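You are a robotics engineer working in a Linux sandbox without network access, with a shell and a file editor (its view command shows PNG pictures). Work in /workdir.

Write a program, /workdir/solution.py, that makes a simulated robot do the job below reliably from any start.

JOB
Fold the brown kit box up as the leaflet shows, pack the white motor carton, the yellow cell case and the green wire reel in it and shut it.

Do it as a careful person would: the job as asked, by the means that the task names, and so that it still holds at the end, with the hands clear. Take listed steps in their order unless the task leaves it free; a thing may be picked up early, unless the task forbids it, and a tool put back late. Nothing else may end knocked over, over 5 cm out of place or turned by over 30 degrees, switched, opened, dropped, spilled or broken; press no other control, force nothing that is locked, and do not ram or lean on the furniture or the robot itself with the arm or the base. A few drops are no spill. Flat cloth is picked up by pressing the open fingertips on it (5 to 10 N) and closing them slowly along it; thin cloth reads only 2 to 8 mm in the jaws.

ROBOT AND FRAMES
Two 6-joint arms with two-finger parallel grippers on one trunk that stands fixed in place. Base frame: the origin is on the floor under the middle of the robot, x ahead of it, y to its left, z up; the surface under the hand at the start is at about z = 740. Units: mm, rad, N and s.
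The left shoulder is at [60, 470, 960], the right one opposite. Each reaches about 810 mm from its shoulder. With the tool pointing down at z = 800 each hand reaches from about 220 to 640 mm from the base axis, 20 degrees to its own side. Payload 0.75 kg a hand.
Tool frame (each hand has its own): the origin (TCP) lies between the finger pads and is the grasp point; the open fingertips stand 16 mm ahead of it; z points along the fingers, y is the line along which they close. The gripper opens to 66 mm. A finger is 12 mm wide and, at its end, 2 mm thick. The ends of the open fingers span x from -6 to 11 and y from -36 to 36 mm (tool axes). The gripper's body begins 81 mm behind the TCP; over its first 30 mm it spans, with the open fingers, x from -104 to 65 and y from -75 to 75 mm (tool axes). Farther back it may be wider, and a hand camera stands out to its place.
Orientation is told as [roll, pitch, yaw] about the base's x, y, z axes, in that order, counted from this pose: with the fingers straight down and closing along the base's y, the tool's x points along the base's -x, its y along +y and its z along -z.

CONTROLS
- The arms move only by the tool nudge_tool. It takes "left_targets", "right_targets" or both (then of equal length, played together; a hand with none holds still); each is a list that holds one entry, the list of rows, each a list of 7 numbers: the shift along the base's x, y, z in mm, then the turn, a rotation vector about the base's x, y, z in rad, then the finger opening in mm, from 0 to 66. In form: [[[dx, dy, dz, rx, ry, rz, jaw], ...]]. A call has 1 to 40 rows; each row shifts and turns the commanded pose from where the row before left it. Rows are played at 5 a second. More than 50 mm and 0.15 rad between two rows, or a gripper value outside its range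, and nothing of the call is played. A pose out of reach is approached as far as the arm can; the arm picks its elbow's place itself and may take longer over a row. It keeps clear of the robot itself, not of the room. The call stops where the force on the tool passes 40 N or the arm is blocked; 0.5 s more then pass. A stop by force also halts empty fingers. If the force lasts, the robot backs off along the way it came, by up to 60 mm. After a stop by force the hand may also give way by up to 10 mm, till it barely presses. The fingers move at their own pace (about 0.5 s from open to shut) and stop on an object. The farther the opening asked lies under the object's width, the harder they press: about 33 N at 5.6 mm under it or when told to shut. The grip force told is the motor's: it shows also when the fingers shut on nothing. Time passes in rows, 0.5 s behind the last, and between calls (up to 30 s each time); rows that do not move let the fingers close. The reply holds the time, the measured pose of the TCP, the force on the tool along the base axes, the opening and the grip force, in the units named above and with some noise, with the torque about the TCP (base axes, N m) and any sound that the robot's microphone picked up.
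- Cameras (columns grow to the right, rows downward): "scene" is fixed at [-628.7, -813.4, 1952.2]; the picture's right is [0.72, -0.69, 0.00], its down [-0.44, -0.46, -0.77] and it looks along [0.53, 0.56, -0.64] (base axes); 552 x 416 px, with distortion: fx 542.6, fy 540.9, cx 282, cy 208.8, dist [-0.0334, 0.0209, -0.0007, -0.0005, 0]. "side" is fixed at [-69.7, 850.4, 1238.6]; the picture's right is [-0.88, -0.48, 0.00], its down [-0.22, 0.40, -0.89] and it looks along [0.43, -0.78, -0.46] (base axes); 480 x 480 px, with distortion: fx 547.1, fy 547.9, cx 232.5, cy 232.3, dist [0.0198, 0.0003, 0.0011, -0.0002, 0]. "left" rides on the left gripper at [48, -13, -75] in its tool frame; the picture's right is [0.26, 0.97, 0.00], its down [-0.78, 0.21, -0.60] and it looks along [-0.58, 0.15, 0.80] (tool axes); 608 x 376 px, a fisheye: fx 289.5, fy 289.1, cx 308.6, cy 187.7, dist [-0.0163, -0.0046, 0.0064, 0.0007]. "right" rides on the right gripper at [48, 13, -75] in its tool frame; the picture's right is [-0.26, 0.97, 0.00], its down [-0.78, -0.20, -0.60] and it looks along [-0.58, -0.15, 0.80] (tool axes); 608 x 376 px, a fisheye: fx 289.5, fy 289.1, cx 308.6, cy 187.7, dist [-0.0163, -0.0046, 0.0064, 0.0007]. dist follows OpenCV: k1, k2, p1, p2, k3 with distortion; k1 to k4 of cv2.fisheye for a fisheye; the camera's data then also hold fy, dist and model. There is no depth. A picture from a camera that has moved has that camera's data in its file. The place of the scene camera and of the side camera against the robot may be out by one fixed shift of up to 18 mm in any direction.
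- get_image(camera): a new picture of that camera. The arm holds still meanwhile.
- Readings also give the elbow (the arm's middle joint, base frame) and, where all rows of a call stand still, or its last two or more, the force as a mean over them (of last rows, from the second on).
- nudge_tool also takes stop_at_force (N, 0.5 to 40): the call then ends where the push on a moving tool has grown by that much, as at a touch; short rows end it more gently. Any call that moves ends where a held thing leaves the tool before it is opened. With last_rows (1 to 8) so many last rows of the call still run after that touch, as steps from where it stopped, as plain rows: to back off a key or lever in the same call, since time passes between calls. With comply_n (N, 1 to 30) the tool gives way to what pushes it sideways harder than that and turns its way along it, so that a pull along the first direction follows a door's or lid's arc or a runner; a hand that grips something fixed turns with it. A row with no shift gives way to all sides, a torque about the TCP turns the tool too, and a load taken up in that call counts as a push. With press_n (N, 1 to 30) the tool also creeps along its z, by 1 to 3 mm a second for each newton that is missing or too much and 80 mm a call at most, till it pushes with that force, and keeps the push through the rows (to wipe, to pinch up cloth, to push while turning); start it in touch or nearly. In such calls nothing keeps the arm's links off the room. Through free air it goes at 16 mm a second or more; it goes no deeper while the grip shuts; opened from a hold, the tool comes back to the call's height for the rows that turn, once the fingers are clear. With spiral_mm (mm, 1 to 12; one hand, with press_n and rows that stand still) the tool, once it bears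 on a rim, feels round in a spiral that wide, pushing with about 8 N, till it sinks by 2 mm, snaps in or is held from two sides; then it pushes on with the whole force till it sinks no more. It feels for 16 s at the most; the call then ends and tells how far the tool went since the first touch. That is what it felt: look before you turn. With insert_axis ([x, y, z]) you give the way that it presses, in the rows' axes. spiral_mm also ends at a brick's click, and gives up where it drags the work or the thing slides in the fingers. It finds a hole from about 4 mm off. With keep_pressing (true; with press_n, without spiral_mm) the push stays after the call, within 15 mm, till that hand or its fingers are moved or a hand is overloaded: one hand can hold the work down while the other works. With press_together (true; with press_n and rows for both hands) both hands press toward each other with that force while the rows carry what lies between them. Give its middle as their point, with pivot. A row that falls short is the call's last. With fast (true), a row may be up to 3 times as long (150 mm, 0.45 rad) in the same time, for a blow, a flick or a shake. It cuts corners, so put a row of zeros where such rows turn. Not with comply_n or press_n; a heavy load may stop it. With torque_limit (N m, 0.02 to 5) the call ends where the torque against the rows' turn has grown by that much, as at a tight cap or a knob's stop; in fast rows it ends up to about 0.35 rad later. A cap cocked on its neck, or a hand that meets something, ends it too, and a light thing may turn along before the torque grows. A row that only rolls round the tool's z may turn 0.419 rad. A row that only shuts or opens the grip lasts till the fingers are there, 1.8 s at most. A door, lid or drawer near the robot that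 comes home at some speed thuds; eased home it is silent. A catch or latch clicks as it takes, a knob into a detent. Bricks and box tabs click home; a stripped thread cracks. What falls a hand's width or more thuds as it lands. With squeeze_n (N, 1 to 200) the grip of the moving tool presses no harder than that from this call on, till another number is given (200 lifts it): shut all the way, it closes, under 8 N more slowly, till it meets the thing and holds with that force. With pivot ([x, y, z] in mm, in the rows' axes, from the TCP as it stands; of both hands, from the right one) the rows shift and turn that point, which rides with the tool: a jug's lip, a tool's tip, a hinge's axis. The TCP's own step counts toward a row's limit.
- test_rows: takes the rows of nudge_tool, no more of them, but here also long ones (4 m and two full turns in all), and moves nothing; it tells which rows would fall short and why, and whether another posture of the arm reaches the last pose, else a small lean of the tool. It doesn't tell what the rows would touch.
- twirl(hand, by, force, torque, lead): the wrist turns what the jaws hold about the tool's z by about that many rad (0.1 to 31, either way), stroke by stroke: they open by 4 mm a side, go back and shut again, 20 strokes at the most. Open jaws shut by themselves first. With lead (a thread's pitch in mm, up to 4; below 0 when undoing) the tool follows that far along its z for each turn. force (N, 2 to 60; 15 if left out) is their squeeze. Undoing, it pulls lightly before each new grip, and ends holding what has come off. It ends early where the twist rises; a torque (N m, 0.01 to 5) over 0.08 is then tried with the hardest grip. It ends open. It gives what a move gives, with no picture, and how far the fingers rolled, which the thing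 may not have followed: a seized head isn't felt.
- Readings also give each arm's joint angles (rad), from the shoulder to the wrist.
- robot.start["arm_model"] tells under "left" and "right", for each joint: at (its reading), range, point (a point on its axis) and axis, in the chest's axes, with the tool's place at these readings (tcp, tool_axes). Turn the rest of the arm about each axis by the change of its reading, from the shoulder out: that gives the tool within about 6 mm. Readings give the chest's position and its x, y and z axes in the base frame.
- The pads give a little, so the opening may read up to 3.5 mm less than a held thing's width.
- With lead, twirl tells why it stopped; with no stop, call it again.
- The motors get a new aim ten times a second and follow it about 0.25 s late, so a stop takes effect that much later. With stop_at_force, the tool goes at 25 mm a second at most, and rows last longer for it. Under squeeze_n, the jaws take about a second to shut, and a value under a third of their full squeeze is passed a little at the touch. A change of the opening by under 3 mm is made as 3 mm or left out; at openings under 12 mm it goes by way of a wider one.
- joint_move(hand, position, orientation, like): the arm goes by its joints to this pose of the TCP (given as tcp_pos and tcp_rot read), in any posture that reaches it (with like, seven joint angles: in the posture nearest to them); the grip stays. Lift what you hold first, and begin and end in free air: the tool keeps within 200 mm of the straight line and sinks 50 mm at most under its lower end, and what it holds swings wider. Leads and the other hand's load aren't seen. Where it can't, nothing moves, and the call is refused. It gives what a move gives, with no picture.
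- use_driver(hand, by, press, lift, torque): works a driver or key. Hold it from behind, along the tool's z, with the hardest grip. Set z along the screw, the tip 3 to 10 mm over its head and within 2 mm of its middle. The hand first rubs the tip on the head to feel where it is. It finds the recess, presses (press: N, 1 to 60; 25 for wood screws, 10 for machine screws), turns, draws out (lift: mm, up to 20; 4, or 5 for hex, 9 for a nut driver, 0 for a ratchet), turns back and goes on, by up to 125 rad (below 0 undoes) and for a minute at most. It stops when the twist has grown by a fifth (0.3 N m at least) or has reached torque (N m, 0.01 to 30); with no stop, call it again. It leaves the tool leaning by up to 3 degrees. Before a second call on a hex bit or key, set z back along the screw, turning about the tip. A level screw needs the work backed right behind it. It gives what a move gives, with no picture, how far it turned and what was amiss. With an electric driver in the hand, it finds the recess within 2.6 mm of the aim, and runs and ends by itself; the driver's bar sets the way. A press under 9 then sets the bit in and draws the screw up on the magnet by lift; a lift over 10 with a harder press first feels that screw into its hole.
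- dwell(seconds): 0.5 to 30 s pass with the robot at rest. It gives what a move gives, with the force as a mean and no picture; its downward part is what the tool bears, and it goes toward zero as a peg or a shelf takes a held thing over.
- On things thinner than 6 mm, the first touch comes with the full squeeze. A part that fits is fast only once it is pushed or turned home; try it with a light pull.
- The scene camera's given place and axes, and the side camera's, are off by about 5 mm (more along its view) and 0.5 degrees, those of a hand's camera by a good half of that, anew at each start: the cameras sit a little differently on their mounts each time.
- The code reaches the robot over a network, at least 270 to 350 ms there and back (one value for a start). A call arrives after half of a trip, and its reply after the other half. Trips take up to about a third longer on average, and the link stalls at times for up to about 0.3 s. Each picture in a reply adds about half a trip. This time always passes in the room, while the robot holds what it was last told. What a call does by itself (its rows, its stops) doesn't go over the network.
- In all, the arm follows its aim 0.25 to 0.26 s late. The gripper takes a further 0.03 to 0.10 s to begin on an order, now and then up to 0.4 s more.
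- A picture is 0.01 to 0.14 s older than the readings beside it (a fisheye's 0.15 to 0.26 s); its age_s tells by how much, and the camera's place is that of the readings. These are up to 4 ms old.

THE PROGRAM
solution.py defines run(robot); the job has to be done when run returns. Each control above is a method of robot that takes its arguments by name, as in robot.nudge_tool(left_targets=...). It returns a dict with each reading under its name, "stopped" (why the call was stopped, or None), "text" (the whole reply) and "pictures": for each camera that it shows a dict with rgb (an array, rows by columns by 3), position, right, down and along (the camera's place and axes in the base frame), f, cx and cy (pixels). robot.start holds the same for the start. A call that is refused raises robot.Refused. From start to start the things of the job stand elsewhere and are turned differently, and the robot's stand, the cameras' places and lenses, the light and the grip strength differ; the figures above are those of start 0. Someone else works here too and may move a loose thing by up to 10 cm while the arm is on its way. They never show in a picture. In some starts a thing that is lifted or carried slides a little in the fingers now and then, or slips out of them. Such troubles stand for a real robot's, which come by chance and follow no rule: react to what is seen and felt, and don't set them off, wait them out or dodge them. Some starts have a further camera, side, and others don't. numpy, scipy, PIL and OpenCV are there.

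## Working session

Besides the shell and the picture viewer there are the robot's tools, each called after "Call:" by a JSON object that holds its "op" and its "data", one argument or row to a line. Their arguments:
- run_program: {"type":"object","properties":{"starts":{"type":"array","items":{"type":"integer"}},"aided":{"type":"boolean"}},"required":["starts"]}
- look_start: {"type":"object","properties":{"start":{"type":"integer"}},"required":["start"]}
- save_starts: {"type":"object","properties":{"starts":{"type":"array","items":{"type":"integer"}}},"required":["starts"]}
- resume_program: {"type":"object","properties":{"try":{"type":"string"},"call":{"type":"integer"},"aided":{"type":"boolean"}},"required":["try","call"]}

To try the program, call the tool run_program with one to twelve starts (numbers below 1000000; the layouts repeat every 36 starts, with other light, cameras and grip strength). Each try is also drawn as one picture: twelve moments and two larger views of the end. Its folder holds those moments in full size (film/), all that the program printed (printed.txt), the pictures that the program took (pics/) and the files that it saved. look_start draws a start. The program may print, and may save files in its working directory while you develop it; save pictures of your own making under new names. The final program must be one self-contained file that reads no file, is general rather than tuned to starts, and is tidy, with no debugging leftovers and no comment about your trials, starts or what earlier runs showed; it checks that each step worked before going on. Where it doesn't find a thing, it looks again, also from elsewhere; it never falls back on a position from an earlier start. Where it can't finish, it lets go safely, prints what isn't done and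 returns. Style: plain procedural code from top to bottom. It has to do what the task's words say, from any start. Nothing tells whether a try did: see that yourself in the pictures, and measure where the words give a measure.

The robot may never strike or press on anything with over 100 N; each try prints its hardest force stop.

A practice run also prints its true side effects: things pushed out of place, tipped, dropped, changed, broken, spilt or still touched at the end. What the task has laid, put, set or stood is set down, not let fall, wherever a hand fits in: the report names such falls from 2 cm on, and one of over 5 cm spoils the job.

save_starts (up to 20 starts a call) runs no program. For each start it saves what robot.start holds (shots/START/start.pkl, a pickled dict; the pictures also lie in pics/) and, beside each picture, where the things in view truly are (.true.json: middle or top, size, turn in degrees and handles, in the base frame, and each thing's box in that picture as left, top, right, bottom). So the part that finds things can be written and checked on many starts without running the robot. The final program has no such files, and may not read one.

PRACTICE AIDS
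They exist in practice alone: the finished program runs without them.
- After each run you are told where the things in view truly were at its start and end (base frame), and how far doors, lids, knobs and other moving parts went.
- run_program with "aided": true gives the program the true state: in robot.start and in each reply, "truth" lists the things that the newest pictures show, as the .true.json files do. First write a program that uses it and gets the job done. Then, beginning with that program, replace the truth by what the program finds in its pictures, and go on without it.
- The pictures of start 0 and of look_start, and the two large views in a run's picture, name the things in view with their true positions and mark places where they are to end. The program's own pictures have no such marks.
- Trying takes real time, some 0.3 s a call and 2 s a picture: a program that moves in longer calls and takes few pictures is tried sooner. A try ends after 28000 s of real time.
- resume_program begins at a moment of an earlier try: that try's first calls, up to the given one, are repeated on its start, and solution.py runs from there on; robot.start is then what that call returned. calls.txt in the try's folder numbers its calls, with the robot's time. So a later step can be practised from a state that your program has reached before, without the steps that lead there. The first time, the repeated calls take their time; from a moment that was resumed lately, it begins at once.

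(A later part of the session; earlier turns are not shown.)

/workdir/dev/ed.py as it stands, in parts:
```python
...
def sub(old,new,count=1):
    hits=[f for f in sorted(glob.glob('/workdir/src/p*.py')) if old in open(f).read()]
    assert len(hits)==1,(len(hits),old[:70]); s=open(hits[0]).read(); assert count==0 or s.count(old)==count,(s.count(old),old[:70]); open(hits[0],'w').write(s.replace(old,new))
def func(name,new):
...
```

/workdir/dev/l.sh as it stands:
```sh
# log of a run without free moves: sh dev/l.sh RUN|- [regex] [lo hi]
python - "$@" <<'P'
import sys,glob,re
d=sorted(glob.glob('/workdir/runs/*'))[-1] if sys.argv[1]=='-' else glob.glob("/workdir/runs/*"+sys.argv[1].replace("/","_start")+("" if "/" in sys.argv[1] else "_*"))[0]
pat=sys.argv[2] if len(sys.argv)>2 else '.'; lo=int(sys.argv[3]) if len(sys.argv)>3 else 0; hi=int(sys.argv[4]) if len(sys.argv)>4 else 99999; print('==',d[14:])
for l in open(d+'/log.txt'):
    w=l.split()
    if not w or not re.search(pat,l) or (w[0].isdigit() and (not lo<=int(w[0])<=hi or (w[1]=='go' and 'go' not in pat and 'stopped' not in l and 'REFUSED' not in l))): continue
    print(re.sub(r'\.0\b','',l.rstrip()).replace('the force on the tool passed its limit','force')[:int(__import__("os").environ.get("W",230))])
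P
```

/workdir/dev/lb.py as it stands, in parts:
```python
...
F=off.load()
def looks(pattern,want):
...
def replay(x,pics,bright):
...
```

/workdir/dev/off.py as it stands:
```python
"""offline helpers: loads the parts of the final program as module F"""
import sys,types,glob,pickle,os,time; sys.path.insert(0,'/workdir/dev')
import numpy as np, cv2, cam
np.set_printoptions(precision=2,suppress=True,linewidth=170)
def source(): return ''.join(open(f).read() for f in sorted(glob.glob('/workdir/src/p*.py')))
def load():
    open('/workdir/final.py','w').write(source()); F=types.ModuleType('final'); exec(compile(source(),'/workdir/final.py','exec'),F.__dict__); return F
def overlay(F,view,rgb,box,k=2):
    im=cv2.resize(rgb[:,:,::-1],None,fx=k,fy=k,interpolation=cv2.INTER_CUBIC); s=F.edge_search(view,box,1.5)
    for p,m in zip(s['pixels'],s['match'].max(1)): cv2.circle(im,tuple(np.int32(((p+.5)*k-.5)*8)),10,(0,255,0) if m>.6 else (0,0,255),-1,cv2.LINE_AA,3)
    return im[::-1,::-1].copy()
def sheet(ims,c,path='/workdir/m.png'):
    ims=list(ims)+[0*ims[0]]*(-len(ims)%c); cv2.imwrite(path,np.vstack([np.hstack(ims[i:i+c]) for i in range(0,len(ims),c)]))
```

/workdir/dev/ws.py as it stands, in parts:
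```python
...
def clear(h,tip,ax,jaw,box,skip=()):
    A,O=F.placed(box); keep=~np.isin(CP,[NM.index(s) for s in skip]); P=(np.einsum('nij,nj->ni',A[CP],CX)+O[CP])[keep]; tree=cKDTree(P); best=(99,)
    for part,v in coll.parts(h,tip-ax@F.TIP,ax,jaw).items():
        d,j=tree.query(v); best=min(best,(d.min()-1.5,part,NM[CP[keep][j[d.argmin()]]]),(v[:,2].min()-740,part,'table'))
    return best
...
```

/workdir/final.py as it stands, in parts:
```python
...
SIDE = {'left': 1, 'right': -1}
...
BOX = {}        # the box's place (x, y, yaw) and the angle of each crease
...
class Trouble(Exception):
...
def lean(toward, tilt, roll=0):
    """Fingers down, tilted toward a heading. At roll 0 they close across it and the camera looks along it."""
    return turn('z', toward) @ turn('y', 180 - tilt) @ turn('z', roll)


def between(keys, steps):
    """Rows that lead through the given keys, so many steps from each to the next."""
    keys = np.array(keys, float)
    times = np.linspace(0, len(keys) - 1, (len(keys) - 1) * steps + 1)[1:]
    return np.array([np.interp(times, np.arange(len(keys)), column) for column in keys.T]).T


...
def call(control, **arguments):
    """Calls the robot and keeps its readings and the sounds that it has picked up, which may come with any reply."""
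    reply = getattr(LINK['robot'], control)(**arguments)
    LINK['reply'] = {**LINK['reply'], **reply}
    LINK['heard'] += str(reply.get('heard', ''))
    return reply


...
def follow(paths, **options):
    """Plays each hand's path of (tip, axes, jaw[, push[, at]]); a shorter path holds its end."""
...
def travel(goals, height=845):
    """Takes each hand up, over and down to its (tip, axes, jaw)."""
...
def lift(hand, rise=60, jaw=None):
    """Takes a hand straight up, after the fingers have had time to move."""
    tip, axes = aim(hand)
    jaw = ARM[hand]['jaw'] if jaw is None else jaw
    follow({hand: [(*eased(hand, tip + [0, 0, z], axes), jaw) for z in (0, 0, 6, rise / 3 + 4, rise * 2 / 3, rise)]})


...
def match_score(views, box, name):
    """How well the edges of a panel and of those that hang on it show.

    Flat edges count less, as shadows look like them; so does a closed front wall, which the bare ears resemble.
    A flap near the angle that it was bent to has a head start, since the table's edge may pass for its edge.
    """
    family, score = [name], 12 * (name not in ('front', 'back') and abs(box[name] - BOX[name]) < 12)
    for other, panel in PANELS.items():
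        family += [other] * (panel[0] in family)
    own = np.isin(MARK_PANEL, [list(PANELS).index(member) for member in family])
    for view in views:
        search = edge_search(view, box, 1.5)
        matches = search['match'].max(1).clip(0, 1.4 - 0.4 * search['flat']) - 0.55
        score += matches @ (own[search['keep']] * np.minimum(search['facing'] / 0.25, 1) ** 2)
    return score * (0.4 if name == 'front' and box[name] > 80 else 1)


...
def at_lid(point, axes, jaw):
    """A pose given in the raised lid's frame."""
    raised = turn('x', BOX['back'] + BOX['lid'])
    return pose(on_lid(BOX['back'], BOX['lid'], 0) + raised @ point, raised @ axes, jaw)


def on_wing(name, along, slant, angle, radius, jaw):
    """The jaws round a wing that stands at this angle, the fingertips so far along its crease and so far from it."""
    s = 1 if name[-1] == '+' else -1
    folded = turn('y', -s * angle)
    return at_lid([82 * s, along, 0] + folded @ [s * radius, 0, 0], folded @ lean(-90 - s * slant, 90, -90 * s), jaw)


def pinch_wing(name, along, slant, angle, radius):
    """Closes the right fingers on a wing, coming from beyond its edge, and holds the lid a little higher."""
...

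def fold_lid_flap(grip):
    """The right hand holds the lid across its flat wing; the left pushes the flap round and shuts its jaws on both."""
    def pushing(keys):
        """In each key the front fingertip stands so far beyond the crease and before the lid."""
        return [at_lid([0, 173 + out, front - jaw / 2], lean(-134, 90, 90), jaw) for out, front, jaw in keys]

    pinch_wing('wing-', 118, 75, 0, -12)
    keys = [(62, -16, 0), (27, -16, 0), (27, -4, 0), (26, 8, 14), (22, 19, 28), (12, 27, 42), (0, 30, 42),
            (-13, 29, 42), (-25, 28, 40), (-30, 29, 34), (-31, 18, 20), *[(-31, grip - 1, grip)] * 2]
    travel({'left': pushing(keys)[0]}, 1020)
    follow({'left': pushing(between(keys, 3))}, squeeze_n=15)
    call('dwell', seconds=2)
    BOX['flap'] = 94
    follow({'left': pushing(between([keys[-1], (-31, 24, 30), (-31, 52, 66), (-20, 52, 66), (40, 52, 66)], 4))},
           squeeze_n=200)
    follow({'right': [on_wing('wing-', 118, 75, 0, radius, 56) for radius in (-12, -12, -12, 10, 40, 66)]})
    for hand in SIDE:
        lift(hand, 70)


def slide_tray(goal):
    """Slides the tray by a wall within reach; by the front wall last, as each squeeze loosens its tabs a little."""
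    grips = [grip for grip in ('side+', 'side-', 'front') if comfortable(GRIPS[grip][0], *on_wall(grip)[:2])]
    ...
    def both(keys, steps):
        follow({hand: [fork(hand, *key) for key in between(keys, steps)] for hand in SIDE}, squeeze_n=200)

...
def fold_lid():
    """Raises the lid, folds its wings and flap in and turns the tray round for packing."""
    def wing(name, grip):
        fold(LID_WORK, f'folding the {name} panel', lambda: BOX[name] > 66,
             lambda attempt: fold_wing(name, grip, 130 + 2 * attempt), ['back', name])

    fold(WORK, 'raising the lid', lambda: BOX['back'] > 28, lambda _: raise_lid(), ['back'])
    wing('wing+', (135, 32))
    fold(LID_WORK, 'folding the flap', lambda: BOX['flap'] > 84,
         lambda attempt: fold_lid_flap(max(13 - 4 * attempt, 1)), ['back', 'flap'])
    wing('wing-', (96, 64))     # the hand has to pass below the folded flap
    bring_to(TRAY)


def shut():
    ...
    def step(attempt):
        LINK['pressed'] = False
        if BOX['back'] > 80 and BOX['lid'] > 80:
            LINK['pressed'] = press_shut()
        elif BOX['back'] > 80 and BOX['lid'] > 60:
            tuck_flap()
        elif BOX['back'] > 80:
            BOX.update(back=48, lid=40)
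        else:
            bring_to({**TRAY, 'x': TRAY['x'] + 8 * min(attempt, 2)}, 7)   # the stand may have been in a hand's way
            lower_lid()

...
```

Call:
{"op": "resume_program", "data": {
  "try": "129_start12",
  "call": 430,
  "aided": true
}}

```text
start 12: the program ran to its end; ended at 907 s after 73 calls; force stops 0; side effects: none; picture: runs/131_start12/film.png
truly, at the start (base frame, mm): brown kit box middle [484.0, 14.0, 741.0], turned 177.0 degrees; white motor carton middle [549.0, 335.0, 755.0], turned 42.0 degrees; brown kit box inside top [484.0, 13.0, 743.0], turned 177.0 degrees; yellow cell case middle [427.0, -408.0, 751.0], turned 103.0 degrees; green wire reel middle [350.0, 328.0, 754.0], turned -59.0 degrees; brown kit box right front ear middle [380.0, 137.0, 741.0], turned to -0.0 degrees (shut 90.0, open 0.0); brown kit box inner wall middle [494.0, 186.0, 741.0], turned to 0.0 degrees (shut 90.0, open 0.0); brown kit box wall top middle [492.0, 158.0, 741.0], turned to -0.0 degrees (shut 90.0, open 0.0); brown kit box front wall middle [491.0, 130.0, 741.0], turned to -0.0 degrees (shut 90.0, open 0.0); brown kit box right back ear middle [367.0, -95.0, 741.0], turned to 0.0 degrees (shut 90.0, open 0.0); brown kit box right lid wing middle [371.0, -211.0, 741.0], turned to 0.0 degrees (shut 90.0, open 0.0); brown kit box right side middle [373.0, 20.0, 741.0], turned to 0.0 degrees (shut 90.0, open 0.0); brown kit box back wall middle [478.0, -102.0, 741.0], turned to -0.0 degrees (shut 90.0, open 0.0); brown kit box left front ear middle [602.0, 126.0, 741.0], turned to -0.0 degrees (shut 90.0, open 0.0); brown kit box lid middle [472.0, -213.0, 741.0], turned to 0.0 degrees (shut 90.0, open 0.0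); brown kit box lid flap middle [467.0, -319.0, 741.0], turned to 0.0 degrees (shut 90.0, open 0.0)
truly, at the end (base frame, mm): brown kit box middle [422.0, -23.0, 741.0], turned 121.0 degrees; white motor carton middle [555.0, 367.0, 755.0], turned 0.0 degrees; brown kit box inside top [420.0, -24.0, 743.0], turned 121.0 degrees; yellow cell case middle [427.0, -408.0, 751.0], turned 103.0 degrees; green wire reel middle [345.0, 367.0, 754.0], turned -59.0 degrees; brown kit box left lid wing middle [317.0, -202.0, 846.0], turned to 0.1 degrees (shut 90.0, open 0.0); brown kit box lid flap middle [240.0, -131.0, 924.0], turned to 95.9 degrees (shut 90.0, open 0.0); brown kit box lid middle [267.0, -114.0, 843.0], turned to 15.1 degrees (shut 90.0, open 0.0); brown kit box left back ear middle [375.0, -118.0, 765.0], turned to 88.5 degrees (shut 90.0, open 0.0); brown kit box left side middle [466.0, -97.0, 766.0], turned to 91.5 degrees (shut 90.0, open 0.0); brown kit box back wall middle [327.0, -79.0, 757.0], turned to 39.6 degrees (shut 90.0, open 0.0); brown kit box right lid wing middle [234.0, -32.0, 857.0], turned to 73.3 degrees (shut 90.0, open 0.0); brown kit box right side middle [378.0, 51.0, 766.0], turned to 90.9 degrees (shut 90.0, open 0.0); brown kit box wall top middle [498.0, 22.0, 791.0], turned to 86.9 degrees (shut 90.0, open 0.0); brown kit box right back ear middle [315.0, -18.0, 766.0], turned to 87.9 degrees (shut 90.0, open 0.0); brown kit box front wall middle [501.0, 24.0, 766.0], turned to 89.4 degrees (shut 90.0, open 0.0)
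truly, parts that move: brown kit box right front ear turns from 90 (shut) to 0 (open) degrees: -0 at the start, -0 to -0 on the way, -0 at the end; brown kit box inner wall turns from 90 (shut) to 0 (open) degrees: 0 at the start, 0 to 92.3 on the way, 92.3 at the end; brown kit box wall top turns from 90 (shut) to 0 (open) degrees: -0 at the start, -0 to 87 on the way, 86.9 at the end; brown kit box front wall turns from 90 (shut) to 0 (open) degrees: -0 at the start, -0 to 89.4 on the way, 89.4 at the end; brown kit box right back ear turns from 90 (shut) to 0 (open) degrees: 0 at the start, 0 to 88 on the way, 87.9 at the end; brown kit box right lid wing turns from 90 (shut) to 0 (open) degrees: 0 at the start, 0 to 73.4 on the way, 73.3 at the end; brown kit box right side turns from 90 (shut) to 0 (open) degrees: 0 at the start, 0 to 91 on the way, 90.9 at the end; brown kit box back wall turns from 90 (shut) to 0 (open) degrees: -0 at the start, -0 to 44.8 on the way, 39.6 at the end
```

```bash
cd /workdir; W=170 sh dev/l.sh - "." 430 600 | head -80
```

```text
== 131_start12
test says every row is in reach
434 pinch_wing:1178 r [-109.5 193.8 123.5] d[-57.5 10.3 -8.4] r[-5 -0.4 0] F[-2 -6 -6] g65.8
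      row 3 [417.2 -21.7 121.6] back=40 lid=15 wing+=73 wing-=0 flap=1
436 pinch_wing:1178 r [-53.5 193.7 122.7] d[-1.5 10.3 -9.2] r[-5.4 -0.3 0.2] F[-2 -6 -5] g65.8
      row 6 [417.2 -21.7 121.6] back=40 lid=15 wing+=73 wing-=0 flap=1
438 pinch_wing:1178 r [-52.2 183.7 132.4] d[-0.2 0.3 0.6] r[-0.4 -0.4 0.1] F[1 3 -4] g34.8
      row 9 [417.2 -21.7 121.6] back=40 lid=15 wing+=73 wing-=0 flap=1
440 pinch_wing:1178 r [-52.2 183.4 132.5] d[-0.2 -0 0.7] r[-0.5 -0.4 0.1] F[-1 -1 1] g1.8
      row 12 [418 -21.3 121.6] back=43 lid=16 wing+=73 wing-=0 flap=1
442 pinch_wing:1178 r [-52.3 183.3 133.2] d[-0.3 -0.2 1.3] r[-0.6 -0.4 0.1] F[1 -2 -0] g1.8
      row 15 [418.2 -21.4 121.6] back=43 lid=16 wing+=73 wing-=0 flap=1
447 fold_lid_flap:10 l [-48.6 241.9 203.4] d[-6.6 47.4 43.3] r[0.3 0.4 0.2] F[-18 10 0] g0
      row 3 [418.2 -20.9 121.6] back=43 lid=16 wing+=73 wing-=0 flap=1
449 fold_lid_flap:10 l [-47.3 235.5 209.4] d[-5.3 41.1 49.3] r[0.3 0.6 -0.3] F[-18 10 -0] g0
      row 6 [418.2 -21.1 121.5] back=44 lid=16 wing+=73 wing-=0 flap=3
451 fold_lid_flap:10 l [-46.8 234 210.5] d[-4.8 39.5 50.4] r[0.4 0.6 -0.8] F[-19 13 -0] g13.2
      row 9 [418.4 -22.9 120.9] back=45 lid=16 wing+=73 wing-=0 flap=11
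453 fold_lid_flap:10 l [-46.4 230.8 211.2] d[-4.4 36.3 51.1] r[0.5 0.7 -0.9] F[-18 13 1] g27.3
      row 12 [418.9 -24.1 120.5] back=45 lid=18 wing+=73 wing-=0 flap=21
455 fold_lid_flap:10 l [-46.2 227.9 209.3] d[-4.2 33.4 49.2] r[0.5 1.1 -1.4] F[-16 13 2] g42
      row 15 [420.1 -25.4 120.2] back=44 lid=18 wing+=73 wing-=0 flap=32
457 fold_lid_flap:10 l [-46.7 220.2 207.2] d[-4.7 25.7 47.1] r[0.5 1.7 -1.5] F[-12 11 3] g42.2
      row 18 [420.4 -25.9 120.2] back=44 lid=18 wing+=73 wing-=0 flap=53
459 fold_lid_flap:10 l [-48.6 209.5 193.7] d[-6.6 15.1 33.6] r[0.4 1.7 -1.3] F[-12 10 3] g42.5
      row 21 [421.4 -25.1 120.5] back=44 lid=16 wing+=73 wing-=0 flap=92
461 fold_lid_flap:10 l [-47 196.9 180.8] d[-5 2.5 20.7] r[0.2 1.4 -0.2] F[-12 6 2] g39.6
      row 24 [421.3 -24.1 120.8] back=44 lid=16 wing+=73 wing-=0 flap=119
463 fold_lid_flap:10 l [-45.3 191.7 176.8] d[-3.3 -2.8 16.7] r[0.4 1.2 -0.2] F[-14 8 1] g35.6
      row 27 [421.1 -23.9 121] back=44 lid=16 wing+=73 wing-=0 flap=128
465 fold_lid_flap:10 l [-43.7 194.1 174.9] d[-1.7 -0.3 14.8] r[0.4 1.5 -0.3] F[-8 2 0] g20.5
      row 30 [420.1 -22.7 120.9] back=45 lid=15 wing+=73 wing-=0 flap=143
467 fold_lid_flap:10 l [-43.6 196.9 169.8] d[-1.6 2.5 9.7] r[0.2 1.1 -0.3] F[11 -5 4] g11.4
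      row 33 [419.6 -22.8 121] back=45 lid=15 wing+=73 wing-=0 flap=162
469 fold_lid_flap:10 l [-43.8 196.6 170.2] d[-1.8 2.2 10.1] r[0.2 1.2 -0.2] F[10 -5 3] g11.4
      row 36 [420 -22.8 120.9] back=44 lid=15 wing+=73 wing-=0 flap=162
grip force 2
473 fold_lid_flap:14 l [-43.8 192.9 170.1] d[-1.8 -24.4 -58.8] r[0.1 0.8 -0.3] F[-14 7 -1] g25.7
      row 3 [420.1 -22.8 121] back=44 lid=15 wing+=73 wing-=0 flap=145
475 fold_lid_flap:14 l [-42.6 189.7 169.9] d[-0.6 -27.6 -59] r[0.1 0.6 -0.4] F[-15 8 -1] g48
      row 6 [421.7 -23.2 120.6] back=44 lid=15 wing+=73 wing-=0 flap=124
477 fold_lid_flap:14 l [-42.5 187.6 173.8] d[-0.5 -29.6 -55.1] r[0.4 0.5 -0.4] F[-5 2 -3] g66
      row 9 [422.8 -23.1 120.4] back=44 lid=15 wing+=73 wing-=0 flap=96
479 fold_lid_flap:14 l [-42.1 188.4 180.2] d[-0.1 -28.9 -48.7] r[0.1 0.4 -0.3] F[0 -1 -5] g66
      row 12 [422.3 -22.8 120.6] back=44 lid=15 wing+=73 wing-=0 flap=96
481 fold_lid_flap:14 l [-41.5 210.7 217] d[0.5 -6.5 -11.9] r[-0.1 0.3 0] F[14 -8 -1] g66
      row 15 [422.3 -22.8 120.6] back=44 lid=15 wing+=73 wing-=0 flap=96
483 fold_lid_flap:14 l [-40.9 217.8 231.8] d[1.1 0.6 2.9] r[-0 0.4 0] F[14 -7 -3] g66
      row 16 [422.3 -22.7 120.7] back=44 lid=15 wing+=73 wing-=0 flap=96
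486 fold_lid_flap:16 r [-52 180.8 137.5] d[96 -2.7 5.6] r[-1.1 -0.3 0.1] F[1 -2 -3] g55.9
      row 3 [421.8 -22.9 120.6] back=40 lid=15 wing+=73 wing-=0 flap=96
488 fold_lid_flap:16 r [-121.7 183.4 132.6] d[26.3 -0.1 0.8] r[-0.5 -0.4 0.2] F[3 6 4] g55.9
      row 6 [421.8 -22.9 120.6] back=40 lid=15 wing+=73 wing-=0 flap=96
490 fold_lid_flap:16 r [-147.6 183.6 132.4] d[0.4 0.1 0.6] r[-0.4 -0.5 0.2] F[4 5 3] g55.9
      row 7 [421.8 -22.9 120.6] back=40 lid=15 wing+=73 wing-=0 flap=96
493 fold_lid_flap:18 l [-43.5 218.2 297.1] d[-1.5 1 -1.7] r[-0 0.3 -0] F[0 -0 -5] g66
495 fold_lid_flap:18 r [-148.9 182 202.8] d[-0.9 -1.4 1] r[-0.8 -0.1 -0.1] F[-1 -4 -4] g55.9
503 LOOK ('back', 'flap') [421.8 -22.9 120.6] err [2.1 3.3 0.2] back=38/40 lid=17/15 wing+=74/73 wing-=1/0 flap=91/96
wall 56 t 905.8
```

```bash
cd /workdir; cat dev/lb2.py; cat /tmp/v.py; sed -n 129,257p src/p3_see.py
```

```text
"""scores of the lid hypotheses in recorded looks: python lb2.py glob"""
from lb import *
ms0=F.match_score; S=[]
def ms(v,b,n):
    s=ms0(v,b,n)
    if n=='back': S.append((s,b['back'],b['lid']))
    return s
F.match_score=ms
for name,x,pics,bright in looks(sys.argv[1],lambda x:x['changed'][:1]==('back',)):
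    S.clear(); b=replay(x,pics,bright); t=x['true']; seen=set(); out=[]
    for s,bk,l in sorted(S,reverse=True):
        k=(round(bk/4),round(l/4))
        if k not in seen: seen.add(k); out.append('%.0f:(%.0f %.0f)'%(s,bk,l))
    print(name,x['n'],x['changed'][1:],'true %.0f %.0f'%(t['back'],t['lid']),'->',b and '%.0f %.0f'%(b['back'],b['lid']),b and ' '.join('%s %.0f/%.0f'%(n,b[n],t[n]) for n in x['changed'][1:]),'|',*out[:4],flush=True)
import sys; sys.path.insert(0,'/workdir/dev')
from lb import *
run,n=sys.argv[1],int(sys.argv[2])
for name,x,pics,bright in looks(run,lambda x:x['n']==n):
    st=pics[0]['st']; F.LINK.update(mirror=st['mirror'],seen=x['seen']); V=[]
    for y in pics:
        for g in F.SIDE: F.ARM[g]=dict(y['st']['ARM'][g],brightest=bright[g])
        p=dict(y['pic']); p['rgb']=cv2.imdecode(p['rgb'],1); V.append(F.filtered(F.make_view(F.real(y['cam']),p)))
    o=st['off']; t=dict(x['true']); t['x']+=o[0]; t['y']+=o[1]
    b=F.fit_box(V,t,{'x':5,'y':5,'yaw':2,'back':2,'lid':2},(8,5,3))[0]; print({k:round(float(b[k]-t[k]),1) for k in('x','y','yaw','back','lid')},F.match_score(V,b,'back'))
    off.sheet([off.overlay(F,v,v['rgb'],b,1) for v in V],2)
def filtered(view):
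    """A copy of the view with its colours against the table's, masks for what is in the clear, and edge filters."""
    def derivative(image, blur, dx, dy):
        return cv2.Sobel(cv2.GaussianBlur(image, (0, 0), blur), -1, dx, dy, ksize=3) / (8 if dx + dy == 1 else 4)

    arm, logs = ARM[view['hand']], np.log(np.float32(view['rgb']) + 4)
    red, green, blue = cv2.split(cv2.GaussianBlur(logs, (0, 0), 0.9))
    colours = np.dstack([(red + green + blue) / 3, red - blue, red + blue - 2 * green])
    if 'table' not in arm:
        seen = sample(colours, project(view, table_points(np.arange(300, 560, 8), np.arange(-460, 500, 8))))
        arm['table'] = np.median(seen[seen[..., 0] > np.percentile(seen[..., 0], 98) - 0.7], 0)
    light, warmth, hue = cv2.split(np.float32(colours - arm['table']))

    arm['brightest'] = np.maximum(arm['brightest'], light + warmth)     # what has always been dark is the gripper
    clear = cv2.erode(np.float32(arm['brightest'] > -0.9), np.ones((9, 9)), borderValue=0)
    brown = np.float32((np.abs(warmth) < 0.22) & (light > -1.1))
    brown = cv2.erode(cv2.morphologyEx(brown, cv2.MORPH_CLOSE, np.ones((7, 7))), np.ones((9, 9))) * clear

    grey = logs.mean(2)
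    slopes = np.dstack([derivative(image, blur, *order) for image, blur in ((grey, 0.8), (hue, 1.3))
                        for order in ((1, 0), (0, 1))])
    return {**view, 'light': light, 'warmth': warmth, 'hue': hue, 'clear': clear, 'brown': brown, 'slopes': slopes,
            'steepest': cv2.dilate(np.hypot(*cv2.split(slopes)[:2]), np.ones((7, 7))),
            'bends': np.dstack([derivative(grey, 1.2, *order) for order in ((2, 0), (1, 1), (0, 2))])}


# ---------------------------------------------------------------- finding the box in pictures

def visible_marks(view, box):
    """The edge marks that no panel hides: their numbers, their places on their panels, and whether they lie flat."""
    axes, origins = placed(box)
    own = axes[MARK_PANEL]
    points = np.einsum('nij,nj->ni', own, MARK_AT) + origins[MARK_PANEL]
    to_eye = np.einsum('nji,nj->ni', own, view['eye'] - points)
    flat = (np.einsum('nj,j->n', own[:, :, 2], axes[0, :, 2]) > 0.995) & (points[:, 2] < origins[0, 2] + 25)
    fold = np.array([box.get(name, 0) for name in PANELS])[MARK_PANEL]
    face = np.sign(to_eye[:, 2])
    outline = (MARK_KIND == 'o') | (MARK_KIND == 'c') & ~flat
    spots = MARK_AT.copy()
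    spots[:, 2] = face * np.where(outline & ((to_eye * MARK_OUT).sum(1) > 0), -1.0, 1.5)
    inside = (MARK_KIND == 'h') & (face > 0)
    spots -= MARK_OUT * (inside * 1.5 * np.tan(np.radians(np.clip(fold, 0, 110)) / 2))[:, None]
    spots += MARK_OUT * ((MARK_KIND == 'c') & flat & (MARK_PANEL > 0))[:, None]
    points = np.einsum('nij,nj->ni', own, spots) + origins[MARK_PANEL]
    eyes = np.einsum('pji,pj->pi', axes, view['eye'] - origins)[:, None]
    ends = np.einsum('pji,pnj->pni', axes, points - origins[:, None])
    share = eyes[..., 2:] / (eyes[..., 2:] - ends[..., 2:] + 1e-9)
    cells = np.clip(eyes + share * (ends - eyes) + 400.5, 0, 799).astype(int)
    numbers = np.arange(len(PANELS))[:, None]
    hidden = (PANEL_MAP[cells[..., 1], cells[..., 0]] == numbers) & (numbers != MARK_PANEL)
    hidden &= (share[..., 0] > 0) & (share[..., 0] < 1)
    keep = np.flatnonzero(~hidden.any(0))
    return keep, spots[keep], flat[keep], np.abs(unit(to_eye)[keep, 2])


def mark_pixels(view, frames, keep, spots):
    axes, origins = frames
    return project(view, np.einsum('nij,nj->ni', axes[MARK_PANEL[keep]], spots) + origins[MARK_PANEL[keep]])


def edge_search(view, box, reach):
    """How much the picture looks like each mark's edge, at steps of up to reach pixels across that edge."""
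    keep, spots, flat, facing = visible_marks(view, box)
    upright = 'z' not in box
    frames, out, kind = placed(box), MARK_OUT[keep], MARK_KIND[keep][:, None]
    pixels = mark_pixels(view, frames, keep, spots)
    along = mark_pixels(view, frames, keep, spots + np.cross([0, 0, 1], out)) - pixels
    across = unit(along[:, ::-1] * [1, -1])
    across *= np.where(((mark_pixels(view, frames, keep, spots + out) - pixels) * across).sum(1) < 0, -1, 1)[:, None]
    steps = np.arange(-reach, reach + 0.1, 0.5 if reach < 10 else 1.0)
    line = pixels[:, None] + steps[:, None] * across[:, None]
    patch = line[:, :, None] + np.linspace(-4, 4, 5)[:, None] * along[:, None, None]
    slopes, bends = sample(view['slopes'], patch).mean(2), sample(view['bends'], patch).mean(2)
    nx, ny = across[:, :1], across[:, 1:]
    step = (slopes[..., 0] * nx + slopes[..., 1] * ny) / 0.04
    steepest = sample(view['steepest'], patch).mean(2) / 0.04 + 1e-6
    hue = -(slopes[..., 2] * nx + slopes[..., 3] * ny) / 0.011
    groove = (bends[..., 0] * nx * nx + 2 * bends[..., 1] * nx * ny + bends[..., 2] * ny * ny) / 0.01
    lying = np.where(kind == 'o', 0.5 * np.minimum(np.abs(step), 1.6) + 0.7 * np.clip(hue, -1, 1)
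                     + 0.2 * np.clip(step, -1, 1), np.clip(groove / np.where(kind == 'h', 1, 2.5), -1, 1.3))
    lying *= np.where(kind == 'o', np.clip(2.5 / steepest, 0, 1) ** 2, 1)
    raised = np.minimum(0.6 * np.log2(1 + np.abs(step)), 1.4) * np.clip(np.abs(step) / steepest / 0.7, 0, 1) ** 2
    raised = np.maximum(raised, np.clip(groove / 2, 0, 1.4) * np.clip(3 / steepest, 0, 1) ** 2)
    match = np.where(flat[:, None] | (kind == 'h'), np.maximum(lying, 0.7 * raised * upright), raised)
    valid = sample(view['clear' if upright else 'brown'], line) > 0.9
    use = (valid.mean(1) > 0.5) & (np.linalg.norm(along, axis=1) > 0.25)
    return {'keep': keep[use], 'spots': spots[use], 'pixels': pixels[use], 'across': across[use], 'steps': steps,
            'match': (match * valid)[use], 'flat': flat[use], 'facing': facing[use]}


def fit_box(views, box, spread, reaches=(12, 6, 3)):
    """Draws the model's edges onto the pictures'. spread tells which of the box's numbers may change, and how far.

    Returns the box, the information matrix of those numbers, and how many marks found their edge of how many in view.
    """
    names, prior = list(spread), np.array(list(spread.values()), float) ** -2
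    first = np.array([box.get(name, 0.0) for name in names])
    values = first.copy()

    def with_values(numbers):
        return {**box, **dict(zip(names, numbers))}

    for reach in reaches:
        searches = [edge_search(view, with_values(values), reach) for view in views]
        match, steps = np.concatenate([s['match'] for s in searches]), searches[0]['steps']

        def shifts(numbers):
            frames = placed(with_values(numbers))
            moved = [mark_pixels(view, frames, s['keep'], s['spots']) - s['pixels'] for view, s in zip(views, searches)]
            return np.concatenate([(by * s['across']).sum(1) for by, s in zip(moved, searches)])

        slope = np.array([shifts(values + 0.1 * e) / 0.1 for e in np.eye(len(names))]).T
        liking = np.exp(4 * np.minimum(match, 1.1) + 1.5 * match) * (match > 0.15)
        move = np.zeros(len(names))
        for width in np.repeat([0.55 * reach, 0.4 * reach, 0.3 * reach], 3):
            miss = steps - (slope @ move)[:, None]
            weights = liking * np.exp(-0.5 * (miss / width) ** 2)
            total = weights.sum(1) + 1e-9
            sure = total / (total + 12 * width / (steps[1] - steps[0]))
            mean = (weights * miss).sum(1) / total
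            variance = (weights * miss ** 2).sum(1) / total - mean ** 2
            trust = sure / (0.15 * variance + 0.25 + (0.25 * width) ** 2)
            information = slope.T @ (trust[:, None] * slope)
            move += np.linalg.solve(information + np.diag(prior),
                                    slope.T @ (trust * mean) - prior * (values + move - first))
        values = values + move
    return with_values(values), information, sure.sum(), len(sure)
```

```bash
cd /workdir; cat > dev/lb3.py <<'E'
"""scores of a panel's angles in recorded looks: python lb3.py glob panel"""
from lb import *
ms0=F.match_score; S=[]; P=sys.argv[2]
def ms(v,b,n):
    s=ms0(v,b,n)
    if n==P: S.append((s-12*(abs(b[n]-F.BOX[n])<12),b[n]))
    return s
F.match_score=ms
for name,x,pics,bright in looks(sys.argv[1],lambda x:P in x['changed']):
    S.clear(); b=replay(x,pics,bright); t=x['true']; out=[]; seen=[]
    for s,a in sorted(S,reverse=True):
        if all(abs(a-k)>8 for k in seen): seen.append(a); out.append('%.0f:(%.0f)'%(s,a))
    print(name,x['n'],'true %.0f'%t[P],'->',b and '%.0f'%b[P],'|',*out[:4],flush=True)
E
cd dev; (python lb3.py "12[89]_*" flap > /tmp/a1 &  python lb3.py "13[01]_*" flap > /tmp/a2; wait); cat /tmp/a1 /tmp/a2; python /tmp/v.py 130_start12 501
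```

```text
128_start0 476 true 92 -> 93 | 45:(93) 22:(84) 6:(72) 4:(30)
128_start16 536 true 84 -> 89 | 44:(87) 30:(96) 12:(9) 12:(36)
128_start21 499 true 92 -> 93 | 43:(90) 9:(81) 8:(69) 7:(57)
128_start26 508 true 87 -> 89 | 42:(87) 30:(96) 7:(78) 4:(69)
128_start3 498 true 90 -> 91 | 43:(90) 16:(81) 8:(33) 8:(24)
128_start5 531 true 81 -> 84 | 41:(84) 29:(93) 12:(39) 12:(18)
128_start5 570 true 99 -> 99 | 40:(93) 27:(84) 9:(75) 7:(66)
128_start8 473 true 85 -> 88 | 44:(87) 28:(96) 12:(30) 12:(39)
129_start0 463 true 95 -> 90 | 34:(93) 28:(84) 15:(75) 12:(66)
129_start12 455 true 10 -> 95 | 23:(6) 16:(42) 14:(93) 14:(15)
129_start19 457 true 91 -> 89 | 24:(87) 19:(96) 16:(72) 13:(63)
129_start24 474 true 84 -> 85 | 44:(84) 33:(93) 13:(63) 13:(75)
129_start30 485 true 93 -> 94 | 31:(96) 26:(87) 10:(78) 9:(66)
129_start33 500 true 7 -> 3 | 35:(3) 15:(90) 13:(12) 10:(81)
129_start33 537 true 9 -> 6 | 26:(6) 14:(90) 9:(15) 7:(81)
129_start35 520 true 9 -> 6 | 25:(6) 13:(90) 11:(81) 10:(72)
129_start35 557 true 11 -> 6 | 31:(6) 19:(15) 15:(63) 13:(93)
129_start35 596 true 103 -> 101 | 22:(96) 20:(87) 10:(63) 7:(72)
129_start7 484 true 91 -> 93 | 42:(87) 32:(96) 11:(78) 11:(63)
130_start12 501 true 12 -> 94 | 21:(9) 15:(90) 15:(39) 13:(18)
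131_start12 503 true 96 -> 91 | 29:(90) 20:(81) 10:(63) 9:(72)
{'x': -0.2, 'y': -0.2, 'yaw': 0.1, 'back': 0.7, 'lid': -0.6} 267.5832605502793
```

View /workdir/m.png

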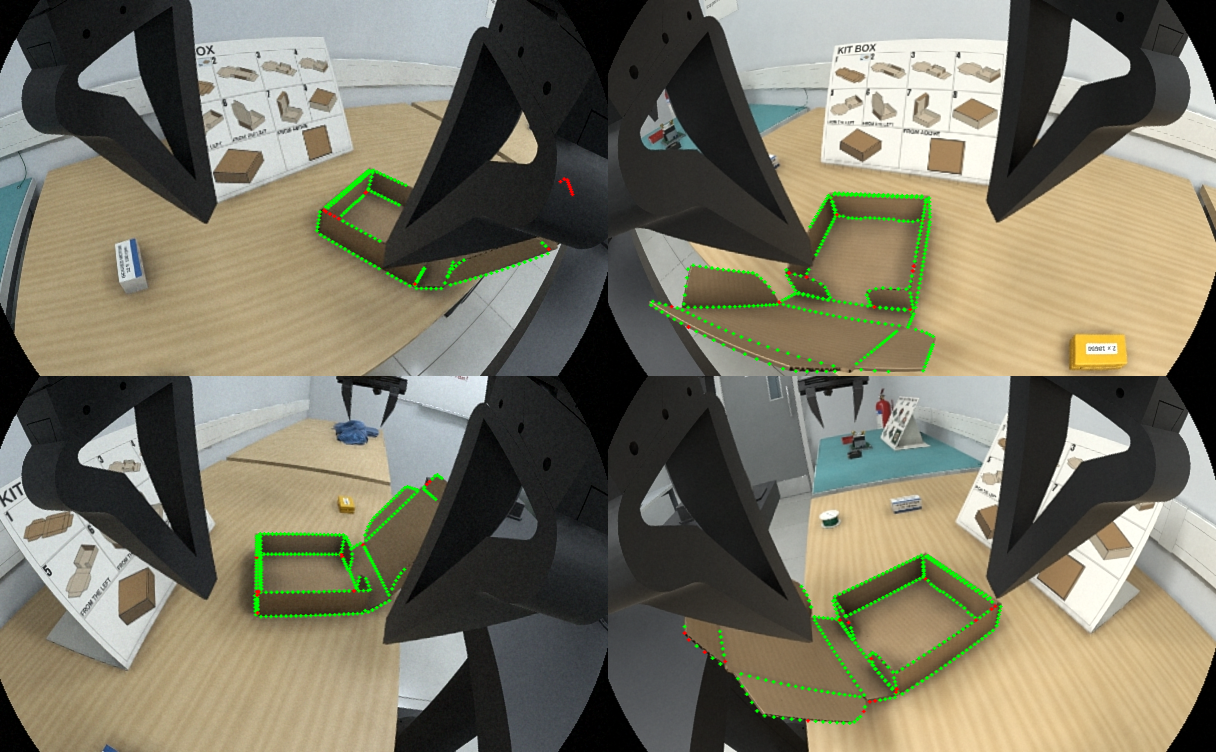

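```bash
cd /workdir/dev; (python lb3.py "12[89]_*" wing+ > /tmp/a1 &  python lb3.py "12[89]_*" wing- > /tmp/a2; wait); cat /tmp/a1 /tmp/a2
```

```text
128_start0 412 true 0 -> 0 | 70:(0) 53:(9) 31:(18) 28:(27)
128_start0 449 true 75 -> 73 | 55:(75) 50:(66) 39:(84) 33:(93)
128_start16 509 true 74 -> 72 | 56:(72) 40:(81) 36:(63) 33:(90)
128_start21 474 true 73 -> 72 | 56:(72) 38:(81) 38:(63) 30:(90)
128_start26 481 true 73 -> 71 | 55:(75) 46:(66) 36:(84) 33:(93)
128_start3 434 true 0 -> 3 | 49:(3) 33:(12) 19:(21) 18:(30)
128_start3 471 true 75 -> 75 | 58:(72) 47:(81) 36:(90) 33:(63)
128_start33 419 true 0 -> 3 | 44:(3) 23:(12) 11:(21) 8:(36)
128_start33 457 true 0 -> 0 | 56:(0) 34:(9) 14:(18) 9:(66)
128_start33 471 true 0 -> 3 | 54:(3) 17:(12) 10:(21) 9:(66)
128_start33 485 true 0 -> 3 | 53:(3) 17:(12) 10:(21) 8:(66)
128_start5 506 true 73 -> 71 | 53:(72) 35:(81) 31:(63) 26:(90)
128_start8 448 true 73 -> 70 | 54:(72) 40:(81) 36:(90) 35:(63)
129_start0 436 true 73 -> 73 | 57:(75) 48:(66) 36:(84) 28:(93)
129_start12 430 true 73 -> 75 | 49:(75) 34:(66) 34:(84) 31:(93)
129_start19 432 true 73 -> 71 | 55:(69) 41:(78) 28:(87) 27:(60)
129_start24 447 true 73 -> 73 | 58:(72) 38:(81) 35:(63) 31:(90)
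129_start30 458 true 73 -> 71 | 54:(72) 38:(63) 38:(81) 31:(90)
129_start33 475 true 73 -> 71 | 61:(72) 40:(81) 32:(63) 30:(90)
129_start35 495 true 73 -> 72 | 51:(75) 40:(66) 29:(84) 29:(93)
129_start7 457 true 74 -> 71 | 56:(72) 40:(81) 36:(63) 32:(90)
128_start0 513 true 73 -> 73 | 53:(75) 38:(66) 32:(57) 31:(15)
128_start16 573 true 73 -> 71 | 53:(72) 39:(63) 35:(81) 31:(18)
128_start21 536 true 73 -> 72 | 56:(72) 37:(63) 37:(81) 29:(90)
128_start26 545 true 73 -> 74 | 54:(75) 44:(66) 36:(84) 32:(57)
128_start3 535 true 73 -> 71 | 57:(72) 42:(63) 40:(81) 39:(12)
128_start5 595 true 73 -> 71 | 54:(75) 44:(66) 33:(57) 32:(84)
128_start8 510 true 73 -> 73 | 57:(72) 39:(63) 36:(81) 36:(21)
129_start0 500 true 73 -> 74 | 57:(75) 47:(66) 45:(84) 38:(57)
129_start12 492 true 73 -> 73 | 53:(75) 42:(84) 39:(15) 34:(66)
129_start19 494 true 73 -> 73 | 56:(72) 49:(81) 44:(63) 41:(54)
129_start24 511 true 73 -> 75 | 59:(75) 46:(84) 44:(66) 41:(9)
129_start30 522 true 73 -> 73 | 54:(72) 39:(81) 38:(12) 38:(63)
129_start33 574 true 72 -> 72 | 53:(75) 43:(66) 36:(12) 36:(84)
129_start35 633 true 73 -> 73 | 53:(75) 42:(66) 36:(84) 35:(12)
129_start7 521 true 73 -> 74 | 54:(75) 38:(84) 38:(66) 36:(21)
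```

```bash
cd /workdir; W=200 sh dev/l.sh 129/24 "LOOK|tuck|lower_lid|press_shut" 560 2000 | cut -c1-210 | head -60; cat runs/129_start24/printed.txt | head -20
```

```text
== 129_start24
564 LOOK () [451 9.3 89.3] err [3.7 5.1 0.6] front=91/89? top=92/91 inner=87/88? back=41/40? lid=14/15 flap=85/84 side+=91/90 fear+=90/90 bear+=90/88 wing+=72/73 side-=92/91 fear-=90/90 bear-=88/88 wi
586 LOOK () [451 9.3 89.3] err [3.3 5.2 0.6] front=91/89? top=92/91 inner=87/88? back=41/40? lid=14/15 flap=85/84 side+=91/90 fear+=90/90 bear+=90/88 wing+=72/73 side-=92/91 fear-=90/90 bear-=88/88 wi
597 lower_lid:1397 l [82.4 47.4 112] d[1 0.8 -2.7] r[0.3 -0.1 -0.3] F[5 5 2] g60.1 | r [-80.9 45.8 113.8] d[0.5 -0.9 -0.9] r[-0.2 -0.1 0.3] F[-5 5 3] g59.6
599 lower_lid:1398 l [59 46.8 113.6] d[1.6 0.1 -1] r[0.2 -0.2 0.1] F[9 5 3] g60.3 | r [-58 46.2 114.7] d[-0.6 -0.4 0.1] r[-0.2 -0.1 0] F[-10 5 4] g60.1
601 lower_lid:1399 l [56.5 21 86.1] d[-0.9 -0.1 1.2] r[-0.2 0.4 0] F[9 7 3] g60.3 | r [-56.3 21 86.7] d[1.1 -0.1 1.8] r[-0.1 -0.6 0.2] F[-7 8 2] g60.1
603 lower_lid:1401 l [105.2 -6.7 119.8] d[-1.1 -0.5 1.8] r[-0.2 0.4 0.2] F[-6 -10 -3] g60.1 | r [-105.5 -7.5 120.6] d[0.8 -1.4 2.7] r[-0.2 -0.7 -0.1] F[6 -9 -3] g59.6
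611 LOOK ('back',) [453.5 9.6 89.2] err [5.3 4.6 0.9] front=91/89? top=92/91? inner=87/88? back=90/90 lid=69/68 flap=85/84 side+=91/90 fear+=90/90 bear+=90/90 wing+=90/88 side-=92/91 fear-=90/90 bear-
615 tuck_flap:1417 l [36.8 -62.8 81] d[-5.2 -4.8 25.6] r[-0.7 1.9 0.8] F[6 5 28] g65.9
617 tuck_flap:1422 l [41.1 -70 128.4] d[-0.9 0 3] r[-0.1 0.2 0.3] F[0 2 -4] g65.7
625 LOOK ('back',) [459.4 3.4 88.4] err [5.4 4.9 1.2] front=91/89? top=92/91? inner=87/88? back=89/90 lid=78/76 flap=85/94 side+=91/90 fear+=90/90 bear+=90/90 wing+=89/88 side-=92/91 fear-=90/90 bear-
629 tuck_flap:1417 l [37.4 -69.9 91.9] d[-4.6 -11.9 36.5] r[-4 2.1 -0.6] F[8 12 24] g65.7
631 tuck_flap:1422 l [42.7 -69.3 126.9] d[0.7 0.7 1.5] r[0.2 0.1 -0.2] F[2 2 -4] g65.9
639 LOOK ('back',) [473.8 6.9 83.1] err [5.1 5 1.3] front=91/89? top=92/91? inner=87/88? back=87/90 lid=81/76 flap=85/94 side+=91/90 fear+=90/90 bear+=90/90 wing+=59/88 side-=92/91 fear-=90/90 bear-=8
643 press_shut:1433 l [36.1 -69 84.8] d[-3.9 -7 31.8] r[-2.3 1.9 -0.1] F[11 18 26] g0
645 press_shut:1436 l [37.7 -63.9 84.9] d[-2.3 -1.9 4.9] r[-0.5 0.6 0.1] F[1 2 -3] g0
649 press_shut:1433 l [33.2 -92.5 91.7] d[-6.8 -6.5 38.7] r[-2.7 1.9 -0.3] F[-1 -2 0] g0 stopped in row 7 (left hand): force at 41 N (the readings
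659 LOOK ('back',) [489.1 1.1 78.6] err [5.2 5.4 1.3] front=91/89? top=92/93 inner=87/88? back=88/90 lid=80/77 flap=85/93 side+=91/90 fear+=90/90? bear+=90/90 wing+=90/88 side-=92/91 fear-=90/90 bear-
667 LOOK ('back',) [489.1 1.1 78.6] err [5.4 5.3 1.3] front=91/89? top=92/93 inner=87/88? back=87/90 lid=80/77 flap=85/93 side+=91/90 fear+=90/90? bear+=90/90 wing+=91/88 side-=92/91 fear-=90/90 bear-
671 press_shut:1433 l [36 -69.6 85.3] d[-4 -7.6 32.3] r[-2.2 1.8 0.2] F[8 13 27] g0
673 press_shut:1436 l [37.7 -64.4 86.5] d[-2.3 -2.4 6.5] r[-0.5 0.4 -0.1] F[-1 -2 -4] g0
677 press_shut:1433 l [36.2 -93.7 90.3] d[-3.8 -7.7 37.3] r[-2.1 1.7 0.2] F[1 0 3] g0 stopped in row 7 (left hand): force at 43 N (the readings
687 LOOK ('back',) [506 -6 74.1] err [5.4 5.1 1.4] front=91/89? top=92/94 inner=87/88? back=88/90 lid=80/76 flap=85/94 side+=91/90 fear+=90/90? bear+=90/90 wing+=92/88 side-=92/91 fear-=90/90 bear-=88
695 LOOK ('back',) [506 -6 74.1] err [5.7 4.9 1.4] front=91/89? top=92/94 inner=87/88? back=88/90 lid=80/76 flap=85/94 side+=91/90 fear+=90/90? bear+=90/90 wing+=92/88 side-=92/91 fear-=90/90 bear-=88
703 LOOK ('back',) [506 -6 74.1] err [5.6 5 1.4] front=91/89? top=92/94 inner=87/88? back=88/90 lid=80/76 flap=85/94 side+=91/90 fear+=90/90? bear+=90/90 wing+=93/88 side-=92/91 fear-=90/90 bear-=88/9
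711 LOOK ('back',) [506 -6 74.1] err [5.4 5 1.3] front=91/89? top=92/94 inner=87/88? back=88/90 lid=80/76 flap=85/94 side+=91/90 fear+=90/90? bear+=90/90 wing+=67/88 side-=92/91 fear-=90/90 bear-=88/9
shutting the lid: stopped in row 7 (left hand): the force on the tool passed its limit at 41 N (the readings are from after the stop); the commanded pose is now the measured one
shutting the lid: the left hand cannot reach the place
shutting the lid: stopped in row 7 (left hand): the force on the tool passed its limit at 43 N (the readings are from after the stop); the commanded pose is now the measured one
shutting the lid: the left hand cannot reach the place
shutting the lid: the left hand cannot reach the place
shutting the lid: the left hand cannot reach the place
Not done: shutting the lid did not work.
```

```bash
cd /workdir; cat dev/ed.py; grep -n "fold_flap(" dev/src_good121/p8_run.py; cat > /tmp/e.py <<'E'
from ed import *
func('p6_fold.py','fold_lid_flap','''def fold_lid_flap(grip):
    """The right hand holds the lid across its flat wing; the left pushes the flap round and shuts its jaws on both."""
    def pushing(keys):
        """In each key the front fingertip stands so far beyond the crease and before the lid.

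        It keeps in line with the right hand's fingertips, else the lid would pivot between them.
        """
        return [at_lid([-46, 173 + out, front - jaw / 2], lean(-134, 90, 90), jaw) for out, front, jaw in keys]

    pinch_wing('wing-', 112, 75, 0, -30)
    keys = [(62, -16, 0), (27, -16, 0), (27, -4, 0), (26, 8, 14), (22, 19, 28), (12, 27, 42), (0, 30, 42),
            (-13, 29, 42), (-25, 28, 40), (-30, 29, 34), (-31, 18, 20), *[(-31, grip - 1, grip)] * 2]
    travel({'left': pushing(keys)[0]}, 1020)
    follow({'left': pushing(between(keys, 3))}, squeeze_n=15)
    call('dwell', seconds=2)
    follow({'left': pushing(between([keys[-1], (-31, 24, 30), (-31, 52, 66), (-20, 52, 66), (40, 52, 66)], 4))},
           squeeze_n=200)
    BOX['flap'] = 94
    follow({'right': [on_wing('wing-', 112, 75, 0, radius, 56) for radius in (-30, -30, -30, -10, 10, 40, 66)]})
    for hand in SIDE:
        lift(hand, 70)
''')
sub('p5_look.py','''    A flap near the angle that it was bent to has a head start, since the table's edge may pass for its edge.''','''    A side or ear near the angle that it was bent to has a head start, since the table's edge may pass for its edge.''')
sub('p5_look.py',"12 * (name not in ('front', 'back') and abs(box[name] - BOX[name]) < 12)","12 * (('side' in name or 'ear' in name) and abs(box[name] - BOX[name]) < 12)")
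sub('p8_run.py',"BOX['flap'] > 84,\n         lambda attempt: fold_lid_flap(max(13 - 4 * attempt, 1))","BOX['flap'] > 86,\n         lambda attempt: fold_lid_flap(max(10 - 3 * attempt, 1))")
sub('p8_run.py',"BOX['back'] > 80 and BOX['lid'] > 80:","BOX['back'] > 80 and BOX['lid'] > 84:")
E
cd dev; PYTHONPATH=. python /tmp/e.py; python -c "import off; off.load()"; cd ..; awk 'length>120' final.py; cat dev/wrapper.py; cp dev/wrapper.py solution.py; cd dev; python dry2.py 40 fold_lid pack | uniq -c | tail -5
```

```text
import glob
def sub(old,new,count=1):
    hits=[f for f in sorted(glob.glob('/workdir/src/p*.py')) if old in open(f).read()]
    assert len(hits)==1,(len(hits),old[:70]); s=open(hits[0]).read(); assert count==0 or s.count(old)==count,(s.count(old),old[:70]); open(hits[0],'w').write(s.replace(old,new))
def func(name,new):
    import re
    for f in sorted(glob.glob('/workdir/src/p*.py')):
        s=open(f).read(); m=re.search(r'^def '+name+r'\(.*?(?=^\S|\Z)',s[:],re.S|re.M)
        if m:
            a=s.index('def '+name+'(') if s.startswith('def '+name+'(') else s.index('\ndef '+name+'(')+1; r=re.search(r'\n(?=\S)',s[a:]); b=a+r.end() if r else len(s)
            tail='\n\n\n' if r else '\n\n'
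            open(f,'w').write(s[:a]+(new.strip('\n')+tail if new.strip() else '')+s[b:]); return
    raise KeyError(name)
47:def fold_flap(place, name, angle, least):
63:        fold_flap(WORK, name, 89, 84)
74:        fold_flap(LID_WORK, name, 74, 66)
75:    fold_flap(LID_WORK, 'flap', 91, 84)
import sys; sys.path.insert(0,'/workdir/dev')
import harness
def run(robot): harness.go(robot,'')
      1 fold_lid_flap  l            reach     min 1 under 2: 6/40  under 0: 0 [-0.8 -1.   1. ]Traceback (most recent call last):
  File "/tmp/e.py", line 2, in <module>
    func('p6_fold.py','fold_lid_flap','''def fold_lid_flap(grip):
    ~~~~^^^^^^^^^^^^^^^^^^^^^^^^^^^^^^^^^^^^^^^^^^^^^^^^^^^^^^^^^
        """The right hand holds the lid across its flat wing; the left pushes the flap round and shuts its jaws on both."""
        ^^^^^^^^^^^^^^^^^^^^^^^^^^^^^^^^^^^^^^^^^^^^^^^^^^^^^^^^^^^^^^^^^^^^^^^^^^^^^^^^^^^^^^^^^^^^^^^^^^^^^^^^^^^^^^^^^^^
    ...<18 lines>...
            lift(hand, 70)
            ^^^^^^^^^^^^^^
    ''')
    ^^^^
TypeError: func() takes 2 positional arguments but 3 were given
```

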